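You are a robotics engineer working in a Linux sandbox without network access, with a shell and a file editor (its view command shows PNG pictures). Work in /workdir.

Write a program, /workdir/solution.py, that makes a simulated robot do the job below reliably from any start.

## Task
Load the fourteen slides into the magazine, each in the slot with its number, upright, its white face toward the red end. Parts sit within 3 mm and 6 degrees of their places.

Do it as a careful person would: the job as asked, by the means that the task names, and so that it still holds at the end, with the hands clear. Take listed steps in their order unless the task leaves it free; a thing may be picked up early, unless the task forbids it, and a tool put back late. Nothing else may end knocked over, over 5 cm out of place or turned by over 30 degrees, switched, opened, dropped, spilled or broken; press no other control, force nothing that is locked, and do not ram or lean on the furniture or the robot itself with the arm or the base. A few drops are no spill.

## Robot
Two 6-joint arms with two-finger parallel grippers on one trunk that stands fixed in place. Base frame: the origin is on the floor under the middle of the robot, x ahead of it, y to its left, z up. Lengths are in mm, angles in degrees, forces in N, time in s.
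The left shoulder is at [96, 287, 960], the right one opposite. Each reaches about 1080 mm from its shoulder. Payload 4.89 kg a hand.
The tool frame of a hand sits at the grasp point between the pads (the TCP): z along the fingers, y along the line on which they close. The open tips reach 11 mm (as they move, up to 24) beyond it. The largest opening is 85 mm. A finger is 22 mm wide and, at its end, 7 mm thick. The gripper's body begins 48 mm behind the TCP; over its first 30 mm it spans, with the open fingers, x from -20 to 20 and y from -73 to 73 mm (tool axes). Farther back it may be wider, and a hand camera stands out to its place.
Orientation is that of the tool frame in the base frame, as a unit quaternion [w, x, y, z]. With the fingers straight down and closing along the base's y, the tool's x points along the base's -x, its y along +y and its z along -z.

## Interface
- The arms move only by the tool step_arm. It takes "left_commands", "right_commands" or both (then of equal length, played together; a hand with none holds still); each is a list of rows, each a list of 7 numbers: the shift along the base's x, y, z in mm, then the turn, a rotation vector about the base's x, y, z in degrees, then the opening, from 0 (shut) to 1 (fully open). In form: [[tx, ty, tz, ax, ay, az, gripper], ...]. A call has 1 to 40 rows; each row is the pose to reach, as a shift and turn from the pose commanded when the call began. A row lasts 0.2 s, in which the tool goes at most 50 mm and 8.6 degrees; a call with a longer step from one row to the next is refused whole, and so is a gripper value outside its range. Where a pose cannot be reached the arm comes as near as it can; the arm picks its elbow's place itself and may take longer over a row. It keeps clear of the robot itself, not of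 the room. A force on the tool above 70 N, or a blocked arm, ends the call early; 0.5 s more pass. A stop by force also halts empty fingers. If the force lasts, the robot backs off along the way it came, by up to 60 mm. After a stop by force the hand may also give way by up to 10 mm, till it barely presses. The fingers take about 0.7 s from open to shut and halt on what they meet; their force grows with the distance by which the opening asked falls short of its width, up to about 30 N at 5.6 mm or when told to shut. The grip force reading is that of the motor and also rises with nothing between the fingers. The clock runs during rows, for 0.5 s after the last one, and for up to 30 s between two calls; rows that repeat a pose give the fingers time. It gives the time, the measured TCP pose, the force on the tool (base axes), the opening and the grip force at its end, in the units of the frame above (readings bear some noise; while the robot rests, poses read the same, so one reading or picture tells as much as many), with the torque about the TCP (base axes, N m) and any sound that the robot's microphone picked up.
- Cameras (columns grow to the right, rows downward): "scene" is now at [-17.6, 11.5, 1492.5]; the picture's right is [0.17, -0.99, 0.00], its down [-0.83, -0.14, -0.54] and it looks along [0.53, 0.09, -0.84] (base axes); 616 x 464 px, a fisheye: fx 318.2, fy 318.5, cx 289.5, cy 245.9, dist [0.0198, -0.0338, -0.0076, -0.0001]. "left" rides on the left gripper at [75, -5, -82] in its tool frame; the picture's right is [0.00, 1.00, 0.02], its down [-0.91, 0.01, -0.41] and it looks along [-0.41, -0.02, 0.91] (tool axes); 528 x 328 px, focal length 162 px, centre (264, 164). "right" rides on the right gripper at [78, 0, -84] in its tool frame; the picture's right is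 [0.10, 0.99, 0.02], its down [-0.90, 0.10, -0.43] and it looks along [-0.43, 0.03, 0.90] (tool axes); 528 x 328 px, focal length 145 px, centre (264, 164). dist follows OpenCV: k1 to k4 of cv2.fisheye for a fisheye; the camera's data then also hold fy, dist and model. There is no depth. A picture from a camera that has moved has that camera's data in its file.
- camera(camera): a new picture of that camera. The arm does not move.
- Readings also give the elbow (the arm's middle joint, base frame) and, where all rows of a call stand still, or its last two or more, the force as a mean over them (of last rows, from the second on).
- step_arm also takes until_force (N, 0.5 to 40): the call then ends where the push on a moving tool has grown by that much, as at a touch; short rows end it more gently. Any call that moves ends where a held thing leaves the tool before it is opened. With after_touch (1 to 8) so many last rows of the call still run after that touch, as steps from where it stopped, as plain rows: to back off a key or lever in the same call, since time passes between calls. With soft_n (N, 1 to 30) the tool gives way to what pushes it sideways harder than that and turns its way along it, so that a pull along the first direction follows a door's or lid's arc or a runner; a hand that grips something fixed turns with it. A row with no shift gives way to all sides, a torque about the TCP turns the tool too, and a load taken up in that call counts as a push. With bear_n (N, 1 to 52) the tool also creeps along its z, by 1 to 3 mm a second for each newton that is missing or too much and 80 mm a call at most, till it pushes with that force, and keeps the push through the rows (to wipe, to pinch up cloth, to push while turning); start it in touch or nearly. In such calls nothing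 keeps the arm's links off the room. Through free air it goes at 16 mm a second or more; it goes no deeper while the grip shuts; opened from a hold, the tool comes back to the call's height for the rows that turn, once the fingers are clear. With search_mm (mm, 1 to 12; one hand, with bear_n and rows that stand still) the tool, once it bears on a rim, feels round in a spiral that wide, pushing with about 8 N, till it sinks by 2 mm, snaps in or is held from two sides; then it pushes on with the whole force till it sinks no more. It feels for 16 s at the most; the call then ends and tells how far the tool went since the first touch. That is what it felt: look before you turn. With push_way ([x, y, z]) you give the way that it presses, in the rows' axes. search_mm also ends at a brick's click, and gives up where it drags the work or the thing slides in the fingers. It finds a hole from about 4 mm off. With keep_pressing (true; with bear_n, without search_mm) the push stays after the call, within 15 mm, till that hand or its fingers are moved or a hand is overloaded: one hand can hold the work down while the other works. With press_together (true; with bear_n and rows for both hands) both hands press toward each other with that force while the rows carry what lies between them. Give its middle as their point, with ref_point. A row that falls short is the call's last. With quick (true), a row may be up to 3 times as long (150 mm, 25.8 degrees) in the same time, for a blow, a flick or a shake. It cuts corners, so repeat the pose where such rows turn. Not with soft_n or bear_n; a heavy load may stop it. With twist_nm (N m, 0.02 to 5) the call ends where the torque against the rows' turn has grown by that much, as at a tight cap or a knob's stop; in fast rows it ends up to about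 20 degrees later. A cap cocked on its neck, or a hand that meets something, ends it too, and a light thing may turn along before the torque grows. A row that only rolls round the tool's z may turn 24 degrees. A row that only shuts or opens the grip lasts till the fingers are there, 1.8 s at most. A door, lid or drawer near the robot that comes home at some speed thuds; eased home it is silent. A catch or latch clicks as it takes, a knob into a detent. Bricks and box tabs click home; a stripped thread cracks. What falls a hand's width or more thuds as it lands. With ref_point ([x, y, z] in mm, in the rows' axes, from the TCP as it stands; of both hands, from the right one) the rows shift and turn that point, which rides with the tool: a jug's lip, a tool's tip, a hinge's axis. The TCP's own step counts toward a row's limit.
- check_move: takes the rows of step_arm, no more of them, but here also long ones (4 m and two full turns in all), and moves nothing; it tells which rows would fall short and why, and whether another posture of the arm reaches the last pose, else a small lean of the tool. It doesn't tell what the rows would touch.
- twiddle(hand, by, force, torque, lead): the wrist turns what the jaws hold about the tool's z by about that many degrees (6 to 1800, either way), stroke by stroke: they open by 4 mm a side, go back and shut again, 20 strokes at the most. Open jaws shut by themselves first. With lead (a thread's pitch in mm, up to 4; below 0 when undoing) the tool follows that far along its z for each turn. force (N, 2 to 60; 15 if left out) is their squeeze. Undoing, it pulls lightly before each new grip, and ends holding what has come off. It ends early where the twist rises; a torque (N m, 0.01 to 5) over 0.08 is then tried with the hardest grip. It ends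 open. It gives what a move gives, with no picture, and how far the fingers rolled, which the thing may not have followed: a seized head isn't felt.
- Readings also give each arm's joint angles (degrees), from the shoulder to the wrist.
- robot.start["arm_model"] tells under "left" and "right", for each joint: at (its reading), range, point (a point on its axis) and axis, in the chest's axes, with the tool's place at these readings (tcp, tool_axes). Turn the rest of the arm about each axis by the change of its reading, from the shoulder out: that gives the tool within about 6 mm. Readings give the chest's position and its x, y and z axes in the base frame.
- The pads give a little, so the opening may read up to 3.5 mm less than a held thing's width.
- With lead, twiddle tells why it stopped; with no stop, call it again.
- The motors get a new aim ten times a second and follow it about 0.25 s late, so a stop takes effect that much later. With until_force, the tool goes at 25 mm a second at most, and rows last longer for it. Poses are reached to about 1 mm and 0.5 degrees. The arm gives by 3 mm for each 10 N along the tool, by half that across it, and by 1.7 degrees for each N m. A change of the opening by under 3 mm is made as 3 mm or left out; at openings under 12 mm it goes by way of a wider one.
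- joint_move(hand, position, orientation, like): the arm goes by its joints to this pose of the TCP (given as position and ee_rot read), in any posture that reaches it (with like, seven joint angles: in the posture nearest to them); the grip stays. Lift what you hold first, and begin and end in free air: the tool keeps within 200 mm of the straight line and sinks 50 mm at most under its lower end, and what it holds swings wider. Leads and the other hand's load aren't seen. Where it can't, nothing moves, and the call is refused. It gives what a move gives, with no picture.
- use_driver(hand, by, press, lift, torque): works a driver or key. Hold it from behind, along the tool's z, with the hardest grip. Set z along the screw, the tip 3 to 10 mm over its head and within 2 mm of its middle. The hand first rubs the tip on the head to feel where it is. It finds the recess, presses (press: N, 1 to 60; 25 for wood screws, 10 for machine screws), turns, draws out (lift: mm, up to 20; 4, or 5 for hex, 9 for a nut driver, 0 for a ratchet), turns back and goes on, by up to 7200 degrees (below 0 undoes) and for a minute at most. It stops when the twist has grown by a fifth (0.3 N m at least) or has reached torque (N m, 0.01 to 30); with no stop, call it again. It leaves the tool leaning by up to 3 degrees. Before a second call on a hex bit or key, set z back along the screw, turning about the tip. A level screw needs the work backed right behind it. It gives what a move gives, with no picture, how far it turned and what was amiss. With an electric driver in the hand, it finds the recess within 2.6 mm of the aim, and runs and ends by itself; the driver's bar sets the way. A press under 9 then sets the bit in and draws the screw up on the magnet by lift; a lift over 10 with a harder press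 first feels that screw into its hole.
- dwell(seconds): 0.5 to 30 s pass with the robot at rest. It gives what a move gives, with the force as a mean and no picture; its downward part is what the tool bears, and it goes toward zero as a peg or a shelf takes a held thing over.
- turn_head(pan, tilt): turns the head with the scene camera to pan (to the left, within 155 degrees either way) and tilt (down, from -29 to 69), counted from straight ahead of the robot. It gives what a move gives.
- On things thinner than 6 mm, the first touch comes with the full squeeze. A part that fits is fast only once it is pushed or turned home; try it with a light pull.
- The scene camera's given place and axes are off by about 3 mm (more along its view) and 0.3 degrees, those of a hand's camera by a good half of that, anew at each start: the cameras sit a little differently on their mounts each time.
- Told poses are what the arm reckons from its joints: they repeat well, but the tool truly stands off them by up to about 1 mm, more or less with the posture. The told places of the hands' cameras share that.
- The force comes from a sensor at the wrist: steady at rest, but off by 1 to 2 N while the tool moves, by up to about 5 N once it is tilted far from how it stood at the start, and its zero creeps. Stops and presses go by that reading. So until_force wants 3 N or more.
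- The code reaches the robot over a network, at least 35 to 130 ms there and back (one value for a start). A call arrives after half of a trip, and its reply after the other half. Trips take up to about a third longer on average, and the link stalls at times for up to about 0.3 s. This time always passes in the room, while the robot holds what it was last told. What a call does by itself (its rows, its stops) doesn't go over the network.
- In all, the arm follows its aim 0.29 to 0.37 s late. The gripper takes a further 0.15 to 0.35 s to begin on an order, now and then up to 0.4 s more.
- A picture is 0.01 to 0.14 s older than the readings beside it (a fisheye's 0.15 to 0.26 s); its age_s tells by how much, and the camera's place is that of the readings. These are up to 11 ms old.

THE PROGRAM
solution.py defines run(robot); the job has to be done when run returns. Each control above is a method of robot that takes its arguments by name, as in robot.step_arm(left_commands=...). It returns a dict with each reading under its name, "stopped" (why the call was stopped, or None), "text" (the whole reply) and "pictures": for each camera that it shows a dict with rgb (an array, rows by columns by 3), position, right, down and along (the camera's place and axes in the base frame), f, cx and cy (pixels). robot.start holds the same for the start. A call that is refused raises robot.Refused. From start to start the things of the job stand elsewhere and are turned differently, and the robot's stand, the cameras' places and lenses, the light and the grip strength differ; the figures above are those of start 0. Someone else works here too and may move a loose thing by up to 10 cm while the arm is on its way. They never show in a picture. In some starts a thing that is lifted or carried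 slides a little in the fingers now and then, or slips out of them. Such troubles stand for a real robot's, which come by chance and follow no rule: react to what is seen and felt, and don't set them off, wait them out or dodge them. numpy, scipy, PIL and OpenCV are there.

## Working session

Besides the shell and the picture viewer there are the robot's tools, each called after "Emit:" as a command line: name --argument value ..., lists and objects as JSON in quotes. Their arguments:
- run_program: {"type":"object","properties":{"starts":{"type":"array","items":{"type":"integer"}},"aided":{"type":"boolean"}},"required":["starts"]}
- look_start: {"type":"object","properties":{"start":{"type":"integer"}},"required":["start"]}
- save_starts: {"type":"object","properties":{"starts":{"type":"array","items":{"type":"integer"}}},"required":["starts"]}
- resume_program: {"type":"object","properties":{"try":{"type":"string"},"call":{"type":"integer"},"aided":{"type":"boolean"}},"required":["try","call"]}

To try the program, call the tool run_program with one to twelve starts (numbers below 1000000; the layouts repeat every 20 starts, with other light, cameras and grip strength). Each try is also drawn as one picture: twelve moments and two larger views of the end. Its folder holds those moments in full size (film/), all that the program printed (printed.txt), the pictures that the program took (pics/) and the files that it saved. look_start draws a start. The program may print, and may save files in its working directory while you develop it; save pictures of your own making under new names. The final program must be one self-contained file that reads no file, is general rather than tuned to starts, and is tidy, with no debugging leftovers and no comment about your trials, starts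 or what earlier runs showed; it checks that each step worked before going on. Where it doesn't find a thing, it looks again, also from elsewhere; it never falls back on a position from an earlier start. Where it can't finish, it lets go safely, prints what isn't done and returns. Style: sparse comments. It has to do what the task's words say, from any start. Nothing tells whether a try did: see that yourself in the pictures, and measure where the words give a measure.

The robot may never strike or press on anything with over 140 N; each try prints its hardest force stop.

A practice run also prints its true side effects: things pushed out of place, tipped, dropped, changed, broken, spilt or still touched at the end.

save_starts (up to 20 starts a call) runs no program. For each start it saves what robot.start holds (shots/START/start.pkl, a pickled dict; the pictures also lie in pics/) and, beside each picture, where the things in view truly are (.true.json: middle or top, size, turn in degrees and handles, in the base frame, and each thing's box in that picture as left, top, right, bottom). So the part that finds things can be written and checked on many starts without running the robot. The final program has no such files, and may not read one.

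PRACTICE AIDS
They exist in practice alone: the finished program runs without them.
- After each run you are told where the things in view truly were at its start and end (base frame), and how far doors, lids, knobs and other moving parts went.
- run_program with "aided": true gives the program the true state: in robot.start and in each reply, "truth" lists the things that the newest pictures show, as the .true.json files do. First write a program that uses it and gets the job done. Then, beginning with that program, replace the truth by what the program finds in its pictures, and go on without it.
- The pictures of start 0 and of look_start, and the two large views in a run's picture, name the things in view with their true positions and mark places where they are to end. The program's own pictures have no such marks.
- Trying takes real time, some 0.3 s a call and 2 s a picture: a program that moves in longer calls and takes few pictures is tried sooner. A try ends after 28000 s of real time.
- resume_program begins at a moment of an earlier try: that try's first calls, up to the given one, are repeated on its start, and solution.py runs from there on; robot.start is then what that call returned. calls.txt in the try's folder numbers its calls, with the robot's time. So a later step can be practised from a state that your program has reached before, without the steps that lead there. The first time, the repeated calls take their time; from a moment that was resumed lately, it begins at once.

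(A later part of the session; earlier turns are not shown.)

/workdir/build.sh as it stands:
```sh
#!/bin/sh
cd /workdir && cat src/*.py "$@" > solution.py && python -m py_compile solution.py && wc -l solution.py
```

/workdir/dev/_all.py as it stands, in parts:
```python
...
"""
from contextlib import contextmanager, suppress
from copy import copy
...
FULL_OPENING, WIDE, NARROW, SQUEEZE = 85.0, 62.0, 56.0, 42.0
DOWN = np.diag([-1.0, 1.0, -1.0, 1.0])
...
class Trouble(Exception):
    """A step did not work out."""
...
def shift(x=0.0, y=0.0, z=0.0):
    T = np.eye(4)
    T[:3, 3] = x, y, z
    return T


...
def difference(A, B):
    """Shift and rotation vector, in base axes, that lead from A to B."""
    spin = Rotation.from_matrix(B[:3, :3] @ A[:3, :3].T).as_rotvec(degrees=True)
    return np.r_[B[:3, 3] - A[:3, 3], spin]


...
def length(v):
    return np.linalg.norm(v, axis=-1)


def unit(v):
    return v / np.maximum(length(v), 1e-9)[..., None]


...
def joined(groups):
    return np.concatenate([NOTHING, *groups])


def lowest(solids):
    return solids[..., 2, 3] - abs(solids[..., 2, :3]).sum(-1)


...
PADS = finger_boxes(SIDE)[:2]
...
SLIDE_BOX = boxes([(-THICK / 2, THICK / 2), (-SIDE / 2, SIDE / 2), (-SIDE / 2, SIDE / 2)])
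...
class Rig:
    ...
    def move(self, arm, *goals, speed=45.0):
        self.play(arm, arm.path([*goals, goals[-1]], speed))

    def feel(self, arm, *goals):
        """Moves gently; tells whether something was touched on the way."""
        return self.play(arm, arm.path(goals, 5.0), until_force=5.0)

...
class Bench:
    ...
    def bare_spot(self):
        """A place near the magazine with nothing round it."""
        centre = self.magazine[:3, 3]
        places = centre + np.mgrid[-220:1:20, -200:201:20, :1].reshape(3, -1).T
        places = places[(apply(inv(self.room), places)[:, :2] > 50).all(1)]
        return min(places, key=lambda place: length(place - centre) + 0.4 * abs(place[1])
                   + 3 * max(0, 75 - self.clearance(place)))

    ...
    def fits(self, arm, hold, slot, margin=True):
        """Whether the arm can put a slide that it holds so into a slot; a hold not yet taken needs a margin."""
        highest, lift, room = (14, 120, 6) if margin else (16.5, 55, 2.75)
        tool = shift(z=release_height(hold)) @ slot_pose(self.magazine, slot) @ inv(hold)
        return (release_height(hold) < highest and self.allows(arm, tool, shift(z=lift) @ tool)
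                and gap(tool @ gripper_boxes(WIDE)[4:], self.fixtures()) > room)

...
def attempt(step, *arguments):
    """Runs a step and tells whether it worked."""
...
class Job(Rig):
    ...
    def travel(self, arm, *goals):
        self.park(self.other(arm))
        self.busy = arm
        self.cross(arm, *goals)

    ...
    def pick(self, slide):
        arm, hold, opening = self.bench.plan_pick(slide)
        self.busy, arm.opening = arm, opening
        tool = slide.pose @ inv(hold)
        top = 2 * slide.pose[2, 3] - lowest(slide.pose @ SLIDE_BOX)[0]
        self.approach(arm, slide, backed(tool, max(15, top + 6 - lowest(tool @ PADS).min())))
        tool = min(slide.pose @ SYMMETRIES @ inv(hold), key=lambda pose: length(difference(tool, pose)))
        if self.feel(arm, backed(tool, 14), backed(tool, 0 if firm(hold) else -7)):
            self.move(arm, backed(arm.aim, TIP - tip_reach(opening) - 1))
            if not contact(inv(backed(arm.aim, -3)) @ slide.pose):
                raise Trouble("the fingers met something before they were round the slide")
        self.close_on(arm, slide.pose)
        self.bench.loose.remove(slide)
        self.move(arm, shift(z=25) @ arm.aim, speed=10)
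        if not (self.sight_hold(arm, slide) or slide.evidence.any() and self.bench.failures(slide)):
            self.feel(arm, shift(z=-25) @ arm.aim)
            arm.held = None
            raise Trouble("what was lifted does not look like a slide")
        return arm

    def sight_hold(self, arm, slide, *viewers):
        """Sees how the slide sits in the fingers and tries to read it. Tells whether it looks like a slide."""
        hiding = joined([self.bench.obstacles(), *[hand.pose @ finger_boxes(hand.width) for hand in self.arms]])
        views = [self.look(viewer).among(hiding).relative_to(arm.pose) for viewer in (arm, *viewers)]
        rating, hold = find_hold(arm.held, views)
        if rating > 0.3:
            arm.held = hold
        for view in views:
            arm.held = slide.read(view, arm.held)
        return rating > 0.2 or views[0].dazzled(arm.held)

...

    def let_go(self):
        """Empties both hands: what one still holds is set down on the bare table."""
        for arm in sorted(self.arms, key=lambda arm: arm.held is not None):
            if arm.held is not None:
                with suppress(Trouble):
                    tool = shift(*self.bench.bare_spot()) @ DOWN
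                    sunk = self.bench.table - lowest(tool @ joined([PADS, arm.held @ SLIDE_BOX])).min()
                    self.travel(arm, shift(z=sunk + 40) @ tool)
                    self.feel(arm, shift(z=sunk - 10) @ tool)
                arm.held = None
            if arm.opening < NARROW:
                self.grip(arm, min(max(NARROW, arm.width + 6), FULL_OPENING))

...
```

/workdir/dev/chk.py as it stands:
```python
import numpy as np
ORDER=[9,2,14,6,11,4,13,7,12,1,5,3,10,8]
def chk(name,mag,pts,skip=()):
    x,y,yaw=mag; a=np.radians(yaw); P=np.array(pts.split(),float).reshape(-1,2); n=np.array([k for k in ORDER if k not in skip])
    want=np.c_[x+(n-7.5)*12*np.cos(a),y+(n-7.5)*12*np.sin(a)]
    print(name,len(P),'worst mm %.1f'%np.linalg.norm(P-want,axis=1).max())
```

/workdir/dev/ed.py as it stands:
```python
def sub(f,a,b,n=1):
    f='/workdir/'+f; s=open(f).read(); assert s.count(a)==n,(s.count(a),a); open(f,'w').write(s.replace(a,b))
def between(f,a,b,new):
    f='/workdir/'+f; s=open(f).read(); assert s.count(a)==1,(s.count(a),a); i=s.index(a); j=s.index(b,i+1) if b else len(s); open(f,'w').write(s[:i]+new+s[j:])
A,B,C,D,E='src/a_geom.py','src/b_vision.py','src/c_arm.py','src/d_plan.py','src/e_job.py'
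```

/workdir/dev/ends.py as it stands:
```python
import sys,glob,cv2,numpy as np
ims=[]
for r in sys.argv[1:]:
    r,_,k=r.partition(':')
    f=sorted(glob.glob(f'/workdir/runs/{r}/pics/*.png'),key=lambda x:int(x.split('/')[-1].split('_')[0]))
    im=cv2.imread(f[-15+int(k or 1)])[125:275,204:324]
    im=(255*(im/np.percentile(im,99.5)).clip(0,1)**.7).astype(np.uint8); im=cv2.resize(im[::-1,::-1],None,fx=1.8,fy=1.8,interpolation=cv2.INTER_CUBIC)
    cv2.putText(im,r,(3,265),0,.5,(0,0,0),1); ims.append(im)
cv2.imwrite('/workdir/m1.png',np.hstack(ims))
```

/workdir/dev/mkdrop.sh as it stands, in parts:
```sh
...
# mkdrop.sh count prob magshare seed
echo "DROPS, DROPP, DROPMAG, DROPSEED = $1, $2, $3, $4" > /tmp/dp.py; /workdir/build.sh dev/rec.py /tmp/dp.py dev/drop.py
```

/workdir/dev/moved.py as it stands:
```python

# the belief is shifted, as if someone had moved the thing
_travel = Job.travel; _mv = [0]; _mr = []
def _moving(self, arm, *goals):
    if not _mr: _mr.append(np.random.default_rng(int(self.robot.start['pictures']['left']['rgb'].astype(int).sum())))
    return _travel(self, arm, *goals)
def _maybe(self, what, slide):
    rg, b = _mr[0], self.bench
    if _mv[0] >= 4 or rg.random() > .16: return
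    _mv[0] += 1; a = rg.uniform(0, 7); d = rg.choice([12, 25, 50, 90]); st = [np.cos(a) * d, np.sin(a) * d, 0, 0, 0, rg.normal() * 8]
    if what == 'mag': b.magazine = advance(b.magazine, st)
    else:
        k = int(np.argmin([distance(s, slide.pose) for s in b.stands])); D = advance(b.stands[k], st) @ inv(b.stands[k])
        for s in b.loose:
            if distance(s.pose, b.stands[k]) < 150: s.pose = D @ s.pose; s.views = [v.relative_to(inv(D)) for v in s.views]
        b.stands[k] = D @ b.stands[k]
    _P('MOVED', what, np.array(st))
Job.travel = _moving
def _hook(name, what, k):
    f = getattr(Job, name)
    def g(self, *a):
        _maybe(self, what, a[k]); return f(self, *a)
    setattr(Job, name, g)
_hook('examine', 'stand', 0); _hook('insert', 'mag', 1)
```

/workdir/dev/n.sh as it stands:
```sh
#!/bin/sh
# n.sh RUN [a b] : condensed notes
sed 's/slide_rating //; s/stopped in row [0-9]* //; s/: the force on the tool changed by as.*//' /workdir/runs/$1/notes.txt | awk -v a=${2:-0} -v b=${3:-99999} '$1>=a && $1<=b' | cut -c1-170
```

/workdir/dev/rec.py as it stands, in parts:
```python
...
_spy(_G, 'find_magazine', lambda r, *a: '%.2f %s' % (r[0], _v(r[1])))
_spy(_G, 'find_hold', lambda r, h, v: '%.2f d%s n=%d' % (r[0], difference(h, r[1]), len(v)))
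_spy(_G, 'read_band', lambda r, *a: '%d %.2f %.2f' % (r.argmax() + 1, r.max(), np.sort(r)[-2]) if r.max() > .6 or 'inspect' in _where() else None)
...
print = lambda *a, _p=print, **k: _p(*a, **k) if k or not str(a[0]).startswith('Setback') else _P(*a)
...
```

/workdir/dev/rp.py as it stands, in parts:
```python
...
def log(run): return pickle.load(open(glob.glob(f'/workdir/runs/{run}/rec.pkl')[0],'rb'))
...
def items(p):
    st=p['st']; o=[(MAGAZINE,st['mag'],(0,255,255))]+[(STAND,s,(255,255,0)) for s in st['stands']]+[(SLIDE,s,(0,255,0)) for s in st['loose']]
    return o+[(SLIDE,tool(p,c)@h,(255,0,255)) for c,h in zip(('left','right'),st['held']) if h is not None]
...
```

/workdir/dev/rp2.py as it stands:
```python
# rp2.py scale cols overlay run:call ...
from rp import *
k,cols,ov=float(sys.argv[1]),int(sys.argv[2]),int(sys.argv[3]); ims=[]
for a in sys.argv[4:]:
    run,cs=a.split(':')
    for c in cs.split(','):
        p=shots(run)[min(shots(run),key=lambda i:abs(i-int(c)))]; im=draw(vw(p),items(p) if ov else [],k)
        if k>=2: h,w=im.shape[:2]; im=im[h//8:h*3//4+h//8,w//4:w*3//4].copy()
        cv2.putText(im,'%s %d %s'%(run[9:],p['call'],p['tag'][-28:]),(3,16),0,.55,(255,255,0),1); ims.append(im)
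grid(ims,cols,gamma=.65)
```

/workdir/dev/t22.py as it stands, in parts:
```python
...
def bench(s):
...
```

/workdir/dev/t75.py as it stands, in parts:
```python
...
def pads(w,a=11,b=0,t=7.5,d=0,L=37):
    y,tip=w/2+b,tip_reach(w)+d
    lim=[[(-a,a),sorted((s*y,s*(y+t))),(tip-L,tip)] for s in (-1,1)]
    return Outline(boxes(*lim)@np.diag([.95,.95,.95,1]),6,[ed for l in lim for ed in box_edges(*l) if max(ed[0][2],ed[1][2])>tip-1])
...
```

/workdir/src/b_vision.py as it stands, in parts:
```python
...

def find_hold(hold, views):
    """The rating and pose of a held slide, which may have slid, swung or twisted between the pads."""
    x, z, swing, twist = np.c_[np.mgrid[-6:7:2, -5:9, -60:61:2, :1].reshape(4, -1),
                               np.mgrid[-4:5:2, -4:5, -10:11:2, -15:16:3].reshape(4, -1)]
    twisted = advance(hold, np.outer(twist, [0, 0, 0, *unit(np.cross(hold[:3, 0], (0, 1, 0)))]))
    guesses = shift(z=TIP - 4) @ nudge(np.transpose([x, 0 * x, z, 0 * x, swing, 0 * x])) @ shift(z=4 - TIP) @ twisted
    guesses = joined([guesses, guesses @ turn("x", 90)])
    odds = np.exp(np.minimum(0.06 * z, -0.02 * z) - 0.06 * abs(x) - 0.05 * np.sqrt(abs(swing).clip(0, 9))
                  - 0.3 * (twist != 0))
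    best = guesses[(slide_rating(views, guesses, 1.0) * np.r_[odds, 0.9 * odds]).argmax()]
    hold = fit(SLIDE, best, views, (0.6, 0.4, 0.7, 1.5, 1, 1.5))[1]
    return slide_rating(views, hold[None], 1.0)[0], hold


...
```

```bash
cd /workdir/dev && ./n.sh 041_start15000 | grep -v "fit mag\|read_band\|track " | cut -c1-150
```

```text
4 find_magazine 0.57 [765.7 115.3 740.    0.    0.    2.8] 
6 find_magazine 0.57 [767.5 113.5 740.    0.    0.    1.3] 
8 find_magazine 0.53 [766.9 117.6 740.    0.    0.    1.6] 
10 find_magazine 0.59 [765.4 114.4 740.    0.    0.    3.6] 
13 STOP prepare/feel_table/feel (right hand)
14 feel_table 742.3 
17 find_magazine 0.61 [762.3 115.2 742.3   0.    0.    2.7] 
27 find_mount_error 0.90 [ 0.9 -1.9  0.6] n=5 
38 find_mount_error 0.70 [-2.3  0.   2.5] n=5 
47 find_magazine 0.60 [763.3 114.3 742.3   0.    0.    2.2] 
60 find_slides [834. 481.]:  
67 find_slides [856. -97.]:  
73 find_slides [770. 112.]:  
118 TROUBLE inspect the magazine is not where it was seen
118 Setback: the magazine is not where it was seen
121 find_magazine 0.66 [762.4 114.7 742.3   0.    0.    2.1] 
130 find_magazine 0.65 [761.4 114.6 742.3   0.    0.    3.1] 
130 find_slides [762. 115.]:  
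130 find_flat [array([751.,  -5.])] 
136 find_slides [858. -98.]:  
143 find_slides [834. 483.]:  
152 find_magazine 0.63 [762.8 114.7 742.3   0.    0.    3.1] 
152 find_slides [838. 177.]:  
158 find_slides [629. 152.]:  
164 find_slides [656. -67.]:  
164 find_flat [array([747., -10.])] 
171 find_slides [811. 396.]:  
177 find_slides [1046.  203.]:  
183 find_slides [602. 370.]:  
190 find_slides [ 891. -259.]:  
197 find_slides [1019.  421.]:  
204 find_slides [ 683. -285.]:  
210 find_slides [1100. -234.]:  
217 find_slides [784. 614.]:  
223 find_slides [992. 640.]:  
223 plan_pick right [ 0.   0.  20.3  0.  90.   0. ] 62.0 slide [747. -10.   2.] n[0. 0. 1.] z[ 0.1  1.  -0. ] 
226 sight 0.07 
228 sight 0.93 
232 find_hold 0.65 d[-0.  -0.1  0.  -0.1  0.   0.2] n=1 
232 plan_handover [711.  -8.  85.] n[-0.1 -0.7  0.7] z[ 0.1 -0.7 -0.7] [ 0.   0.  36.5  0.   0.   0. ] 
238 find_hold 0.40 d[ -0.3  -0.    0.1  -0.4 -19.7  -0.1] n=2 
244 find_hold 0.19 d[ 0.7 -0.3 -0.3 -0.2  2.2  0.5] n=2 
249 find_hold 0.52 d[ 0.5 -0.1  4.4  0.3 -0.3  0.2] n=1 
251 STOP insert/feel (left hand)
253 STOP insert/feel (left hand)
255 STOP insert/feel (left hand)
257 STOP insert/feel (left hand)
259 STOP insert/feel (left hand)
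269 find_magazine 0.65 [761.8 114.6 742.3   0.    0.    3.1] 
269 find_slides [770. 112.]:  
273 find_hold 0.21 d[ 23.6  -0.  -10.6  -0.1  57.9  -0.3] n=1 
275 STOP insert/feel (left hand)
277 STOP insert/feel (left hand)
279 STOP insert/feel (left hand)
281 STOP insert/feel (left hand)
283 STOP insert/feel (left hand)
283 TROUBLE load the slide does not go into slot 2
283 Setback: the slide does not go into slot 2
294 find_slides [724.  -8.]:  
294 find_flat [array([732.,  -7.]), array([732.,  -7.])] 
300 find_slides [771. 111.]:  
306 find_slides [859. -98.]:  
306 find_flat [array([732.,  -8.]), array([732.,  -9.])] 
313 find_slides [833. 481.]:  
320 find_slides [656. -67.]:  
320 find_flat [array([732.,  -8.]), array([732.,  -8.]), array([731.,  -9.]), array([732.,  -8.]), array([731., -10.]), array([730., -11.]), array([73
326 find_slides [629. 152.]:  
336 find_magazine 0.64 [762.  114.6 742.3   0.    0.    3. ] 
336 find_slides [838. 177.]: 0.57 
342 find_slides [ 683. -285.]:  
344 sight 0.78 
346 sight 0.83 
349 sight 0.58 
351 sight 0.67 
351 plan_pick right [ -4.2   0.   35.9   0.  -15.    0. ] 62.0 slide [850. 115.  34.] n[1. 0. 0.] z[ 0.  0. -1.] 
353 sight 0.67 
355 sight 0.71 
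359 find_hold 0.81 d[-0.  -0.1 -0.3 -0.3  0.2 -0. ] n=1 
363 find_hold 0.80 d[-0.8 -0.   0.7  0.4 -1.7  0.2] n=1 
365 STOP insert/feel (right hand)
367 STOP insert/feel (right hand)
369 STOP insert/feel (right hand)
371 STOP insert/feel (right hand)
373 STOP insert/feel (right hand)
380 find_slides [766. 112.]:  
380 find_flat [array([731.,  -7.]), array([732.,  -7.]), array([731.,  -6.]), array([729.,  -6.])] 
395 inspect [5, 7, 8, 9, 10] seated 5 loose 1 
400 find_hold 0.64 d[ 0.6 -0.2  1.2  0.2  1.6  0.2] n=1 
408 load DONE 6 t=1899 (14s)
408 plan_pick right [ 0.   0.  20.3  0.  90.   0. ] 62.0 slide [731.  -7.   2.] n[0. 0. 1.] z[ 1.  0. -0.] 
412 sight 0.36 
414 sight 0.87 
415 STOP pick/feel (right hand)
419 find_hold 0.73 d[ 0.1 -0.1 -0.9  0.1  0.   0.3] n=1 
419 plan_handover [733.  -6.  85.] n[-0.1 -0.7  0.7] z[ 0.1 -0.7 -0.7] [ 0.   0.  36.5  0.   0.   0. ] 
420 STOP hand_over/meeting/travel/cross/move (right hand): the held thing left the tool; the comm
420 TROUBLE load the slide slipped out of the right hand
420 Setback: the slide slipped out of the right hand
427 find_slides [731. -15.]:  
427 find_flat [array([727.,  20.]), array([727.,  20.]), array([726.,  19.]), array([726.,  19.]), array([725.,  20.])] 
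433 find_slides [772. 110.]:  
452 inspect [1, 5, 7, 8, 9, 10] seated 6 loose 0 
458 find_slides [ 866. -101.]:  
458 find_flat [array([727.,  19.])] 
465 find_slides [834. 484.]:  
472 find_slides [656. -67.]:  
478 find_slides [629. 152.]:  
478 find_flat [array([726.,  22.])] 
485 find_slides [838. 177.]:  
506 inspect [1, 4, 5, 7, 8, 9, 10] seated 6 loose 1 
513 find_slides [ 683. -285.]:  
513 plan_pick right [   0.     0.    20.3 -127.3   -0.   127.3] 62.0 slide [726.  22.   2.] n[ 0. -0.  1.] z[ 1. -0. -0.] 
515 sight 0.13 
517 sight 0.09 
521 find_hold 0.12 d[  2.    0.    3.3 -12.2  11.4 -89.2] n=1 
521 plan_handover [731.  -7.  85.] n[-0.1 -0.7  0.7] z[ 0.1 -0.7 -0.7] [ 0.   0.  36.5  0.   0.   0. ] 
527 find_hold 0.31 d[0.1 0.4 0.7 0.1 2.1 0.3] n=2 
533 find_hold 0.21 d[-1.4 -0.2  0.9 -0.3  3.8  0.4] n=2 
539 find_hold 0.24 d[  9.1   0.1   1.   87.6  22.4 -21.8] n=1 
546 load DONE 7 t=2220 
553 find_slides [772. 113.]:  
572 inspect [2, 5, 7, 8, 9, 10] seated 7 loose 0 
616 inspect range(1, 15) seated 14 loose 0 
```

Emit:
run_program --starts '[15000,60417,72003,81115,44412]'

```text
start 15000: the program ran to its end; ended at 1096 s after 585 calls; force stops 0; side effects: none; picture: runs/042_start15000/film.png
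truly, at the start (base frame, mm): slide magazine middle [772.0, 113.0, 756.0], turned -178.0 degrees; mounted slide middle [940.0, -138.0, 798.0], turned -117.0 degrees; mounted slide middle [888.0, 553.0, 786.0], turned 59.0 degrees; mounted slide middle [751.0, 453.0, 774.0], turned 59.0 degrees; mounted slide middle [882.0, -109.0, 786.0], turned 63.0 degrees; mounted slide middle [807.0, 419.0, 786.0], turned 59.0 degrees; mounted slide middle [786.0, 538.0, 773.0], turned -115.0 degrees; mounted slide middle [847.0, -179.0, 786.0], turned 63.0 degrees; mounted slide middle [943.0, 519.0, 798.0], turned 59.0 degrees; mounted slide middle [847.0, 486.0, 786.0], turned -121.0 degrees; mounted slide middle [810.0, -75.0, 773.0], turned -114.0 degrees; mounted slide middle [863.0, 386.0, 798.0], turned 59.0 degrees; mounted slide middle [975.0, -68.0, 798.0], turned -116.0 degrees; mounted slide middle [916.0, -39.0, 786.0], turned -116.0 degrees; mounted slide middle [858.0, -11.0, 774.0], turned 64.0 degrees; sorting stand middle [847.0, 486.0, 761.0], turned -121.0 degrees
truly, at the end (base frame, mm): slide magazine middle [772.0, 113.0, 756.0], turned -178.0 degrees; mounted slide middle [753.0, 112.0, 776.0], turned 92.0 degrees; mounted slide middle [837.0, 115.0, 776.0], turned 92.0 degrees; mounted slide middle [694.0, 109.0, 776.0], turned 92.0 degrees; mounted slide middle [789.0, 113.0, 776.0], turned 92.0 degrees; mounted slide middle [730.0, 111.0, 776.0], turned 92.0 degrees; mounted slide middle [814.0, 114.0, 776.0], turned 92.0 degrees; mounted slide middle [706.0, 110.0, 776.0], turned 92.0 degrees; mounted slide middle [778.0, 112.0, 776.0], turned 92.0 degrees; mounted slide middle [718.0, 110.0, 776.0], turned 92.0 degrees; mounted slide middle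 [850.0, 115.0, 776.0], turned 92.0 degrees; mounted slide middle [801.0, 114.0, 776.0], turned 92.0 degrees; mounted slide middle [825.0, 114.0, 776.0], turned 92.0 degrees; mounted slide middle [742.0, 111.0, 776.0], turned 92.0 degrees; mounted slide middle [765.0, 113.0, 776.0], turned 93.0 degrees
All slides are in their slots.
setbacks 1 round 0 MB 462

start 60417: the program ran to its end; ended at 978 s after 517 calls; force stops 0; side effects: none; picture: runs/042_start60417/film.png
truly, at the start (base frame, mm): slide magazine middle [680.0, 346.0, 761.0], turned -134.0 degrees; mounted slide middle [682.0, 585.0, 791.0], turned 84.0 degrees; mounted slide middle [617.0, 591.0, 779.0], turned 84.0 degrees; mounted slide middle [698.0, 740.0, 791.0], turned 84.0 degrees; mounted slide middle [690.0, 662.0, 791.0], turned 84.0 degrees; mounted slide middle [636.0, 667.0, 778.0], turned 86.0 degrees; mounted slide middle [763.0, 733.0, 803.0], turned 84.0 degrees; mounted slide middle [747.0, 578.0, 803.0], turned 84.0 degrees; mounted slide middle [738.0, 66.0, 791.0], turned 91.0 degrees; mounted slide middle [686.0, 65.0, 778.0], turned 87.0 degrees; mounted slide middle [689.0, 155.0, 778.0], turned -101.0 degrees; mounted slide middle [803.0, 67.0, 803.0], turned 91.0 degrees; mounted slide middle [802.0, 145.0, 803.0], turned 91.0 degrees; mounted slide middle [737.0, 144.0, 791.0], turned -89.0 degrees; mounted slide middle [739.0, -12.0, 791.0], turned 91.0 degrees; sorting stand middle [738.0, 66.0, 766.0], turned -89.0 degrees
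truly, at the end (base frame, mm): slide magazine middle [680.0, 346.0, 761.0], turned -134.0 degrees; mounted slide middle [668.0, 332.0, 780.0], turned 136.0 degrees; mounted slide middle [726.0, 392.0, 780.0], turned 136.0 degrees; mounted slide middle [625.0, 290.0, 780.0], turned 135.0 degrees; mounted slide middle [693.0, 359.0, 780.0], turned 136.0 degrees; mounted slide middle [651.0, 315.0, 780.0], turned 136.0 degrees; mounted slide middle [633.0, 299.0, 780.0], turned 136.0 degrees; mounted slide middle [684.0, 350.0, 780.0], turned 136.0 degrees; mounted slide middle [642.0, 307.0, 780.0], turned 136.0 degrees; mounted slide middle [735.0, 401.0, 780.0], turned 136.0 degrees; mounted slide middle [700.0, 367.0, 780.0], turned 136.0 degrees; mounted slide middle [717.0, 385.0, 780.0], turned 136.0 degrees; mounted slide middle [659.0, 324.0, 780.0], turned 136.0 degrees; mounted slide middle [676.0, 341.0, 780.0], turned 136.0 degrees
All slides are in their slots.
setbacks 0 round 0 MB 444

start 72003: the program ran to its end; ended at 988 s after 564 calls; force stops 0; side effects: none; picture: runs/042_start72003/film.png
truly, at the start (base frame, mm): slide magazine middle [743.0, 70.0, 765.0], turned 8.0 degrees; mounted slide middle [763.0, -174.0, 782.0], turned 85.0 degrees; mounted slide middle [820.0, 262.0, 795.0], turned 100.0 degrees; mounted slide middle [777.0, -93.0, 782.0], turned 80.0 degrees; mounted slide middle [838.0, -190.0, 795.0], turned -101.0 degrees; mounted slide middle [730.0, 331.0, 782.0], turned -83.0 degrees; mounted slide middle [756.0, 251.0, 783.0], turned -80.0 degrees; mounted slide middle [916.0, -126.0, 807.0], turned 79.0 degrees; mounted slide middle [857.0, 427.0, 807.0], turned 100.0 degrees; mounted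 slide middle [824.0, -267.0, 795.0], turned 80.0 degrees; mounted slide middle [884.0, 274.0, 807.0], turned 100.0 degrees; mounted slide middle [806.0, 339.0, 795.0], turned -80.0 degrees; mounted slide middle [902.0, -202.0, 807.0], turned -100.0 degrees; mounted slide middle [852.0, -114.0, 795.0], turned 80.0 degrees; mounted slide middle [793.0, 416.0, 795.0], turned -80.0 degrees; sorting stand middle [806.0, 339.0, 770.0], turned -80.0 degrees
truly, at the end (base frame, mm): slide magazine middle [743.0, 70.0, 765.0], turned 8.0 degrees; mounted slide middle [760.0, 73.0, 784.0], turned -82.0 degrees; mounted slide middle [677.0, 62.0, 784.0], turned -82.0 degrees; mounted slide middle [820.0, 81.0, 784.0], turned -82.0 degrees; mounted slide middle [724.0, 68.0, 784.0], turned -82.0 degrees; mounted slide middle [784.0, 76.0, 784.0], turned -82.0 degrees; mounted slide middle [701.0, 64.0, 784.0], turned -82.0 degrees; mounted slide middle [808.0, 79.0, 784.0], turned -82.0 degrees; mounted slide middle [737.0, 70.0, 784.0], turned -82.0 degrees; mounted slide middle [796.0, 77.0, 784.0], turned -82.0 degrees; mounted slide middle [665.0, 60.0, 784.0], turned -82.0 degrees; mounted slide middle [713.0, 67.0, 784.0], turned -82.0 degrees; mounted slide middle [689.0, 63.0, 784.0], turned -82.0 degrees; mounted slide middle [772.0, 75.0, 784.0], turned -82.0 degrees; mounted slide middle [749.0, 71.0, 784.0], turned -82.0 degrees
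All slides are in their slots.
setbacks 3 round 0 MB 479

start 81115: the program ran to its end; ended at 831 s after 478 calls; force stops 0; side effects: none; picture: runs/042_start81115/film.png
truly, at the start (base frame, mm): slide magazine middle [557.0, -7.0, 762.0], turned 177.0 degrees; mounted slide middle [599.0, 282.0, 779.0], turned 123.0 degrees; mounted slide middle [660.0, 224.0, 780.0], turned 128.0 degrees; mounted slide middle [614.0, 386.0, 792.0], turned 128.0 degrees; mounted slide middle [666.0, 427.0, 804.0], turned 128.0 degrees; mounted slide middle [711.0, 264.0, 792.0], turned 128.0 degrees; mounted slide middle [663.0, 325.0, 792.0], turned 128.0 degrees; mounted slide middle [762.0, 304.0, 804.0], turned 128.0 degrees; mounted slide middle [577.0, -115.0, 779.0], turned 98.0 degrees; mounted slide middle [679.0, -266.0, 792.0], turned -82.0 degrees; mounted slide middle [656.0, -111.0, 792.0], turned -81.0 degrees; mounted slide middle [668.0, -189.0, 792.0], turned 98.0 degrees; mounted slide middle [587.0, -187.0, 779.0], turned -80.0 degrees; mounted slide middle [721.0, -102.0, 804.0], turned 98.0 degrees; mounted slide middle [732.0, -179.0, 804.0], turned 98.0 degrees; sorting stand middle [663.0, 325.0, 767.0], turned -52.0 degrees
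truly, at the end (base frame, mm): slide magazine middle [557.0, -7.0, 762.0], turned 177.0 degrees; mounted slide middle [539.0, -6.0, 781.0], turned 87.0 degrees; mounted slide middle [623.0, -11.0, 781.0], turned 87.0 degrees; mounted slide middle [480.0, -2.0, 781.0], turned 86.0 degrees; mounted slide middle [575.0, -8.0, 781.0], turned 87.0 degrees; mounted slide middle [515.0, -4.0, 781.0], turned 87.0 degrees; mounted slide middle [599.0, -10.0, 781.0], turned 86.0 degrees; mounted slide middle [492.0, -3.0, 781.0], turned 87.0 degrees; mounted slide middle [563.0, -8.0, 781.0], turned 87.0 degrees; mounted slide middle [503.0, -4.0, 781.0], turned 87.0 degrees; mounted slide middle [635.0, -11.0, 781.0], turned 86.0 degrees; mounted slide middle [587.0, -8.0, 781.0], turned 87.0 degrees; mounted slide middle [611.0, -10.0, 781.0], turned 87.0 degrees; mounted slide middle [527.0, -5.0, 781.0], turned 87.0 degrees; mounted slide middle [551.0, -7.0, 781.0], turned 87.0 degrees
All slides are in their slots.
setbacks 1 round 0 MB 461

start 44412: the program ran to its end; ended at 774 s after 445 calls; force stops 0; side effects: none; picture: runs/042_start44412/film.png
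truly, at the start (base frame, mm): slide magazine middle [703.0, 173.0, 765.0], turned -157.0 degrees; mounted slide middle [707.0, -125.0, 784.0], turned 84.0 degrees; mounted slide middle [882.0, 366.0, 808.0], turned -74.0 degrees; mounted slide middle [838.0, 516.0, 808.0], turned -74.0 degrees; mounted slide middle [798.0, 423.0, 796.0], turned 106.0 degrees; mounted slide middle [743.0, 326.0, 783.0], turned 112.0 degrees; mounted slide middle [836.0, -137.0, 808.0], turned -96.0 degrees; mounted slide middle [772.0, -131.0, 796.0], turned 84.0 degrees; mounted slide middle [779.0, -53.0, 796.0], turned 84.0 degrees; mounted slide middle [776.0, 498.0, 796.0], turned -73.0 degrees; mounted slide middle [819.0, 348.0, 796.0], turned 107.0 degrees; mounted slide middle [729.0, -61.0, 783.0], turned -112.0 degrees; mounted slide middle [764.0, -208.0, 796.0], turned 84.0 degrees; mounted slide middle [735.0, 405.0, 784.0], turned 107.0 degrees; mounted slide middle [844.0, -59.0, 808.0], turned -96.0 degrees; sorting stand middle [798.0, 423.0, 771.0], turned -74.0 degrees
truly, at the end (base frame, mm): slide magazine middle [703.0, 173.0, 765.0], turned -157.0 degrees; mounted slide middle [686.0, 166.0, 785.0], turned 113.0 degrees; mounted slide middle [631.0, 142.0, 785.0], turned 113.0 degrees; mounted slide middle [720.0, 179.0, 785.0], turned 113.0 degrees; mounted slide middle [663.0, 157.0, 785.0], turned 113.0 degrees; mounted slide middle [742.0, 189.0, 785.0], turned 113.0 degrees; mounted slide middle [642.0, 147.0, 785.0], turned 113.0 degrees; mounted slide middle [709.0, 174.0, 785.0], turned 113.0 degrees; mounted slide middle [653.0, 152.0, 785.0], turned 113.0 degrees; mounted slide middle [731.0, 184.0, 785.0], turned 113.0 degrees; mounted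 slide middle [676.0, 161.0, 785.0], turned 113.0 degrees; mounted slide middle [698.0, 170.0, 785.0], turned 113.0 degrees
All slides are in their slots.
setbacks 0 round 0 MB 424
```

```bash
cd /workdir/dev && python - <<'E'
from chk import *
chk(15000,(772,113,-178),'753 112 837 115 694 109 789 113 730 111 814 114 706 110 778 112 718 110 850 115 801 114 825 114 742 111 765 113')
chk(60417,(680,346,-134),'668 332 726 392 625 290 693 359 651 315 633 299 684 350 642 307 735 401 700 367 717 385 659 324 676 341',[4])
chk(72003,(743,70,8),'760 73 677 62 820 81 724 68 784 76 701 64 808 79 737 70 796 77 665 60 713 67 689 63 772 75 749 71')
chk(81115,(557,-7,177),'539 -6 623 -11 480 -2 575 -8 515 -4 599 -10 492 -3 563 -8 503 -4 635 -11 587 -8 611 -10 527 -5 551 -7')
chk(44412,(703,173,-157),'686 166 631 142 720 179 663 157 742 189 642 147 709 174 653 152 731 184 676 161 698 170',[2,1,3])
E
for s in 15000 72003 81115; do echo $s; grep "Setback\|find_flat" ../runs/042_start$s/notes.txt | cut -c1-140; done; python ends.py 042_start60417:4 042_start44412:1 042_start44412:2 042_start44412:3
```

```text
15000 14 worst mm 1.3
60417 13 worst mm 1.5
72003 14 worst mm 1.3
81115 14 worst mm 1.3
44412 11 worst mm 1.4
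15000
392 Setback: no handover brings the slide upright
72003
206 Setback: the slide slipped out of the left hand
444 Setback: slide 7 is not seen in its slot
468 Setback: the arm fell short of its goal
81115
359 Setback: the slide slipped out of the right hand
```

View /workdir/m1.png

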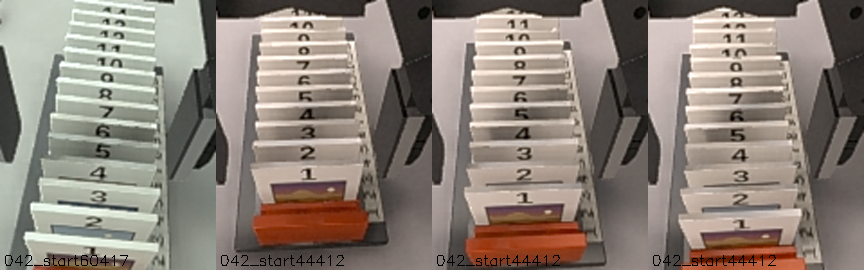

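```bash
cd /workdir/dev && ./n.sh 042_start72003 405 505; python -c "
from rp import *
L=log('042_start72003')
for i in (467,468): print(i,L[i][1]['tag'],L[i][2]['text'][:700])
"; python rp2.py 1 3 1 042_start72003:416,422,432,437,441,444
```

```text
407 fit mag 0.93 [0.3 0.2 0. ] 
411 fit mag 0.94 [ 0.  -0.3 -0. ] 
411 read_band 3 0.92 0.81 
411 load DONE 13 t=701 
411 plan_pick right [ 0.   0.  20.3  0.  90.   0. ] 62.0 slide [796.  -1.   2.] n[ 0. -0.  1.] z[-0.2 -1.   0. ] 
413 sight 0.93 
413 read_band 7 0.95 0.83 
415 sight 0.75 
415 read_band 7 0.96 0.76 
416 STOP pick/feel (right hand)
420 find_hold 0.55 d[ 0.3 -0.1 -0.5  0.5 -0.3  0.1] n=1 
420 read_band 7 0.96 0.78 
420 plan_handover [703. -51.  85.] n[-0.1 -0.7  0.7] z[ 0.1 -0.7 -0.7] [ 0.   0.  36.5  0.   0.   0. ] 
426 find_hold 0.67 d[-0.5 -0.3  1.4  0.1 -0.2 -0.2] n=2 
426 read_band 7 0.97 0.80 
426 read_band 7 0.92 0.75 
432 find_hold 0.86 d[-0.2  0.1 -0.1 -0.3  0.3  0.6] n=2 
432 read_band 7 0.92 0.72 
432 read_band 7 0.95 0.82 
436 fit mag 0.95 [-0.8  1.3  0.1] 
437 find_hold 0.82 d[-0.2  0.1  0.8 -0.   0.  -0.2] n=1 
437 read_band 7 0.93 0.73 
440 fit mag 0.94 [-0.  -0.1  0.1] 
444 fit mag 0.95 [-0.1 -0.  -0. ] 
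444 read_band 6 0.58 0.52 
444 TROUBLE load slide 7 is not seen in its slot
444 Setback: slide 7 is not seen in its slot
450 track mag 0.96 [0.1 0.3 0.1] 
450 track mag 0.96 [0. 0. 0.] 
450 find_slides [735.  74.]:  
450 inspect [8] seated 13 loose 1 
452 sight 0.68 
452 read_band 7 0.88 0.70 
454 sight 0.67 
454 read_band 7 0.91 0.73 
454 plan_pick left [-16.1   0.   34.3   0.  -30.    0. ] 62.0 slide [738.  73.  40.] n[-1.  -0.2  0. ] z[ 0. -0. -1.] 
457 sight 0.62 
459 sight 0.62 
463 find_hold 0.44 d[ 2.9 -0.2  1.4 -0.6  8.   0.8] n=1 
466 fit mag 0.95 [-0.  -0.2 -0.2] 
467 find_hold 0.47 d[-0.3 -0.2  0.  82.8  1.  34.9] n=1 
468 TROUBLE load the arm fell short of its goal
468 Setback: the arm fell short of its goal
477 track mag 0.96 [ 0.5 -0.9  0. ] 
477 track mag 0.96 [-0. -0. -0.] 
477 find_slides [736.  65.]: 0.50[728.  94.  59.] n[-0.8 -0.3 -0.6] z[-0.6  0.1  0.8] 
477 plan_pick left [ -4.2   0.   35.9   0.  -15.    0. ] 62.0 slide [728.  94.  59.] n[-0.8 -0.3 -0.6] z[ 0.6 -0.1 -0.8] 
480 sight 0.51 
482 sight 0.49 
486 find_hold 0.58 d[-0.1  0.6  4.9 -1.4 -0.2  0.7] n=1 
486 plan_show [703. -50.  85.] n[-0.2 -0.4  0.9] z[ 0.1 -0.9 -0.4] [  65.9   12.7    8.5  128.1   -2.5 -122.1] 
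492 find_hold 0.75 d[ 0.4  0.6 -1.2 -2.2  0.5 -0.1] n=2 
494 plan_show [703. -50.  85.] n[ 0.2 -0.7  0.7] z[ 0.3 -0.6 -0.7] [  66.9    3.4   21.   111.7   21.5 -131.6] 
501 find_hold 0.73 d[ 0.2  0.8 -0.4 -1.8  0.1 -0.8] n=2 
501 read_band 7 0.98 0.72 
467 insert/line_up/sight_hold taken
468 insert/move clock: 807.9
left_position: [737.9, 64.0, 885.1]
left_ee_rot: [-0.256, -0.144, 0.95, 0.105]
left_ft_force: [1.9, -2.3, -1.5]
left_ft_torque: [0.27, 0.37, -0.05]
left_width: 50.8
left_grip_force: 20.4
left_joint angles: [17.1, 75.3, 0.0, 3.7, 46.9, 88.3, 33.8]
left_elbow: [451.2, 292.9, 1068.0]
left hand out of reach, approached as far as the arm can: row 4 (row 4: joint 3 at its end (1 is at the shoulder); short by 3.0 mm and 6.0 degrees)
right_position: [534.7, -222.2, 1309.8]
right_ee_rot: [0.002, 0.0, 1.0, 0.0]
right_ft_force: [0.0, -0.3, 0.1]
right_ft_torque: [0.06, -0.04, 0.01]
right_width: 62.0
right_grip_force: 0.0
right_joint angles: [7.5, 5.7, 0.0, 58.8, 64.7, 90.0, 7.6]
right_elbow
```

View /workdir/m1.png

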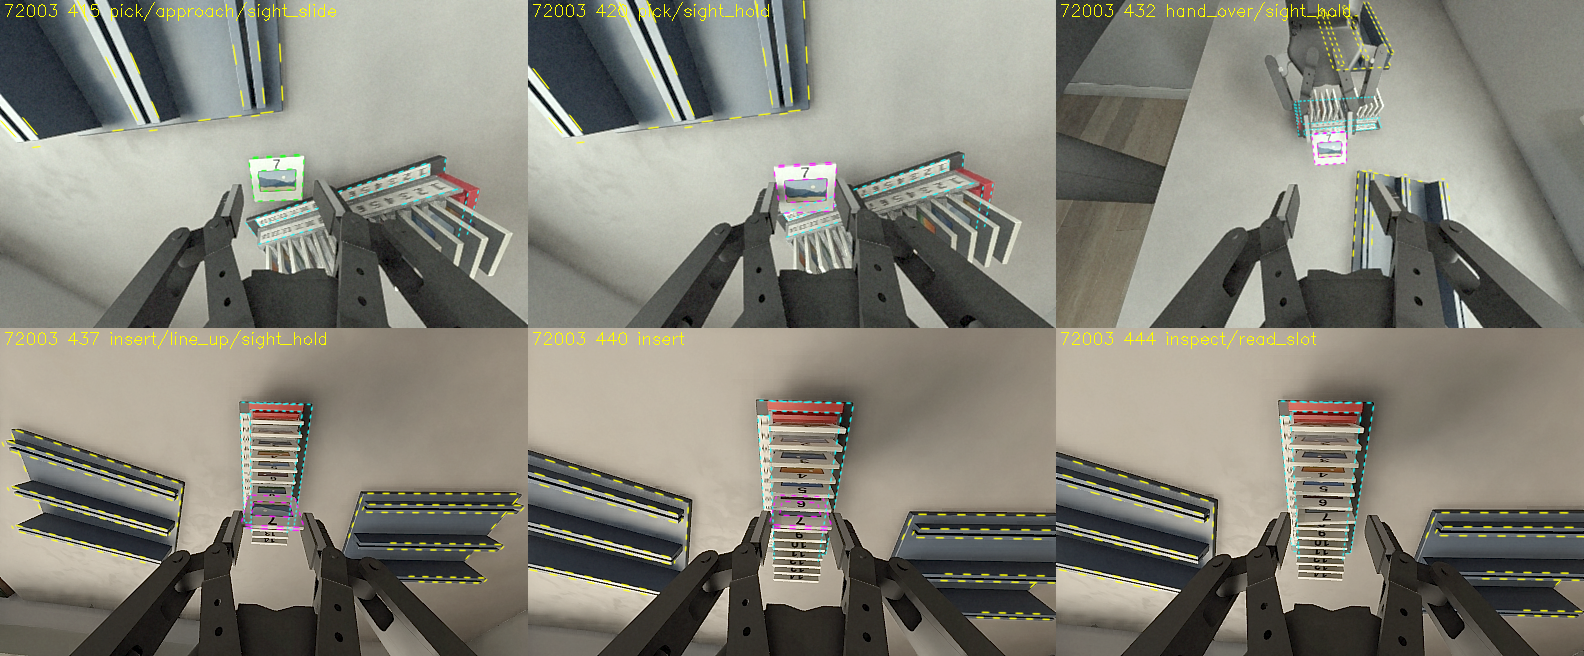

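```bash
cd /workdir/dev && python -c "
from rp import *
L=log('042_start72003')
for i in (465,468,469,470,471):
    k=L[i][1]; r=L[i][2]; print(i,k['tag'],[(a,len(b),np.round(b[-1],1)) for a,b in k.items() if 'commands' in a],r['left_position'],r['left_joint angles'],r['left_width'],r['stopped'],[l[:260] for l in r['text'].split('\n') if 'reach' in l or 'sound' in l])
"; python rp2.py 2 3 1 042_start72003:463,467,477; grep -l "fell short\|arms would meet" ../runs/*/notes.txt ../runs/*/printed.txt
```

```text
465 insert/line_up/travel/cross/ease/feel [('left_commands', 5, array([  0.4,  -0.3, -25. ,   0.1,  -0. ,  -0. ,   0.5]))] [737.4, 69.8, 885.6] [14.3, 54.4, 0.0, 44.8, 78.8, 81.1, 21.6] 50.8 None []
468 insert/move [('left_commands', 15, array([  5.6, -38. ,   0. ,  89.1,  12.8,   1. ,   0.5]))] [737.9, 64.0, 885.1] [17.1, 75.3, 0.0, 3.7, 46.9, 88.3, 33.8] 50.8 None ['left hand out of reach, approached as far as the arm can: row 4 (row 4: joint 3 at its end (1 is at the shoulder); short by 3.0 mm and 6.0 degrees)']
469 let_go/travel/cross/move [('left_commands', 8, array([ -35.9, -113.5,   30. ,  -12.2,  -29.8,  -16.8,    0.5]))] [736.4, 64.8, 895.3] [17.0, 75.3, 0.0, 2.0, 45.5, 88.3, 33.8] 50.8 None ['left hand out of reach, approached as far as the arm can: row 1 (row 1: joint 3 at its end (1 is at the shoulder); short by 20.0 mm and 0.0 degrees)']
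470 let_go/grip/move [('left_commands', 2, array([ 0. ,  0. ,  0. ,  0. ,  0. , -0. ,  0.7]))] [736.2, 64.8, 895.1] [17.0, 75.4, 0.0, 2.0, 45.5, 88.2, 33.8] 57.6 None []
471 search/survey/travel/park/cross/move [('left_commands', 14, array([-201.2,  157.1,  414.8,  -12.2,  -29.6,  -16.8,    0.7]))] [535.1, 221.3, 1310.5] [7.6, 5.8, 0.0, 58.7, 64.6, 89.9, 7.7] 57.6 None []
../runs/014_start25/notes.txt
../runs/014_start3/notes.txt
../runs/014_start8/notes.txt
../runs/017_start20/notes.txt
../runs/017_start3/notes.txt
../runs/017_start40/notes.txt
../runs/019_start23/notes.txt
../runs/042_start72003/notes.txt
../runs/013_start20/printed.txt
../runs/014_start25/printed.txt
../runs/014_start3/printed.txt
../runs/014_start8/printed.txt
../runs/017_start20/printed.txt
../runs/017_start3/printed.txt
../runs/017_start40/printed.txt
../runs/037_start15000/printed.txt
```

View /workdir/m1.png

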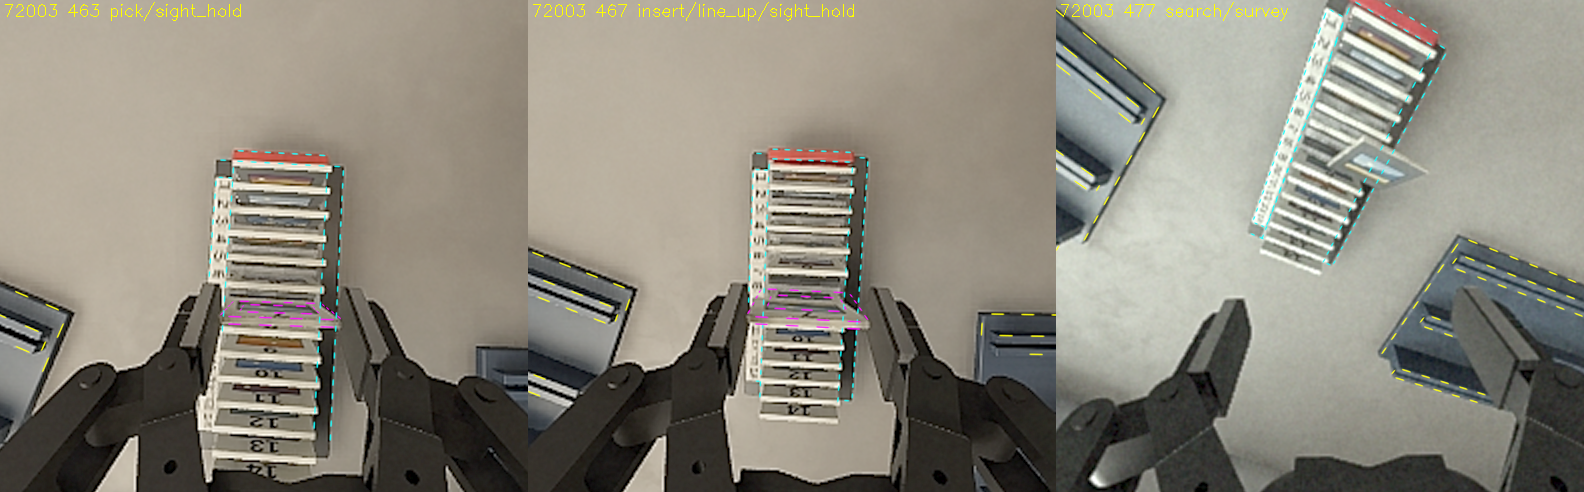

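```bash
cd /workdir/dev && python - <<'E'
from ed import *
sub(B,'''def find_hold(hold, views):
    """The rating and pose of a held slide, which may have slid, swung or twisted between the pads."""''','''def find_hold(hold, views, unread):
    """The rating and pose of a held slide. It may have slid, swung or twisted; an unread one may be on its side."""''')
sub(B,'np.r_[odds, 0.9 * odds]','np.r_[odds, 0.9 * odds * unread]')
sub(E,'find_hold(arm.held, views)','find_hold(arm.held, views, not slide.evidence.any())')
sub(E,'''                self.sight_hold(arm, slide)
                return
''','''                before = arm.held
                self.sight_hold(arm, slide)
                if length(difference(before, arm.held)) > 25 and not bench.fits(arm, arm.held @ face, slot, False):
                    raise Trouble("the slide has turned in the fingers")
                return
''')
between(E,'    def let_go(self):','            if arm.opening < NARROW:','''    def set_down(self, arm, retreat):
        """Brings what a hand holds onto the bare table, after drawing the arm in by so much."""
        tool = shift(*self.bench.bare_spot()) @ DOWN
        sunk = self.bench.table - lowest(tool @ joined([PADS, arm.held @ SLIDE_BOX])).min()
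        self.move(arm, shift(*retreat * unit(difference(arm.aim, arm.home)[:3])) @ arm.aim, speed=10)
        self.travel(arm, shift(z=sunk + 40) @ tool)
        self.feel(arm, shift(z=sunk - 10) @ tool)
        arm.held = None

    def let_go(self):
        """Empties both hands."""
        for arm in sorted(self.arms, key=lambda arm: arm.held is not None):
            for retreat in (0, 40, 80):
                if arm.held is not None:
                    attempt(self.set_down, arm, retreat)
            arm.held = None
''')
sub(A,'from contextlib import contextmanager, suppress','from contextlib import contextmanager')
sub('dev/rec.py',"lambda r, h, v: '%.2f d%s n=%d'","lambda r, h, v, u: '%.2f d%s n=%d'")
E
grep -n suppress ../src/*.py; cat drop.py; cd ..; ./build.sh dev/rec.py dev/moved.py; grep "fell short\|arms would meet" runs/037_start15000/printed.txt
```

```text
_play = Rig.play; _drops = [0]; _rg = []
def _dropping(self, arm, poses, **options):
    if not _rg: _rg.append(np.random.default_rng(int(abs(self.robot.start['pictures']['left']['rgb'].astype(int).sum())) + DROPSEED))
    rg = _rg[0]; b = self.bench
    if arm.held is not None and not options and len(poses) > 6 and _drops[0] < DROPS and rg.random() < DROPP and self.other(arm).held is None:
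        zone = b.magazine @ boxes([(-100, 100), (-50, 50), (0, 300)])
        if rg.random() > DROPMAG: zone = joined(s @ boxes([(-85, 85), (-115, 115), (0, 300)]) for s in b.stands)
        rows = [k for k, p in enumerate(poses[:34]) if k and gap(p @ arm.held @ np.diag([.1, .1, .1, 1])[None], zone) < 0]
        if rows:
            k = int(rg.choice(rows)); _drops[0] += 1
            R = arm.rows(poses[:k + 1] + poses[k:k + 1] * 4)
            for r in R[max(0, k - int(rg.integers(0, 2))):]: r[6] = 60 / 85
            arm.read(self.robot.step_arm(**{arm.name + '_commands': R})); arm.aim = arm.pose; arm.opening = 60.0
            arm.held, self.busy = None, arm
            _P('DROP', _s(arm.pose), 'mag', apply(inv(b.magazine), arm.pose[:3, 3]).round())
            raise Trouble('injected drop')
    return _play(self, arm, poses, **options)
Rig.play = _dropping
1757 solution.py
Setback: the arm fell short of its goal
```

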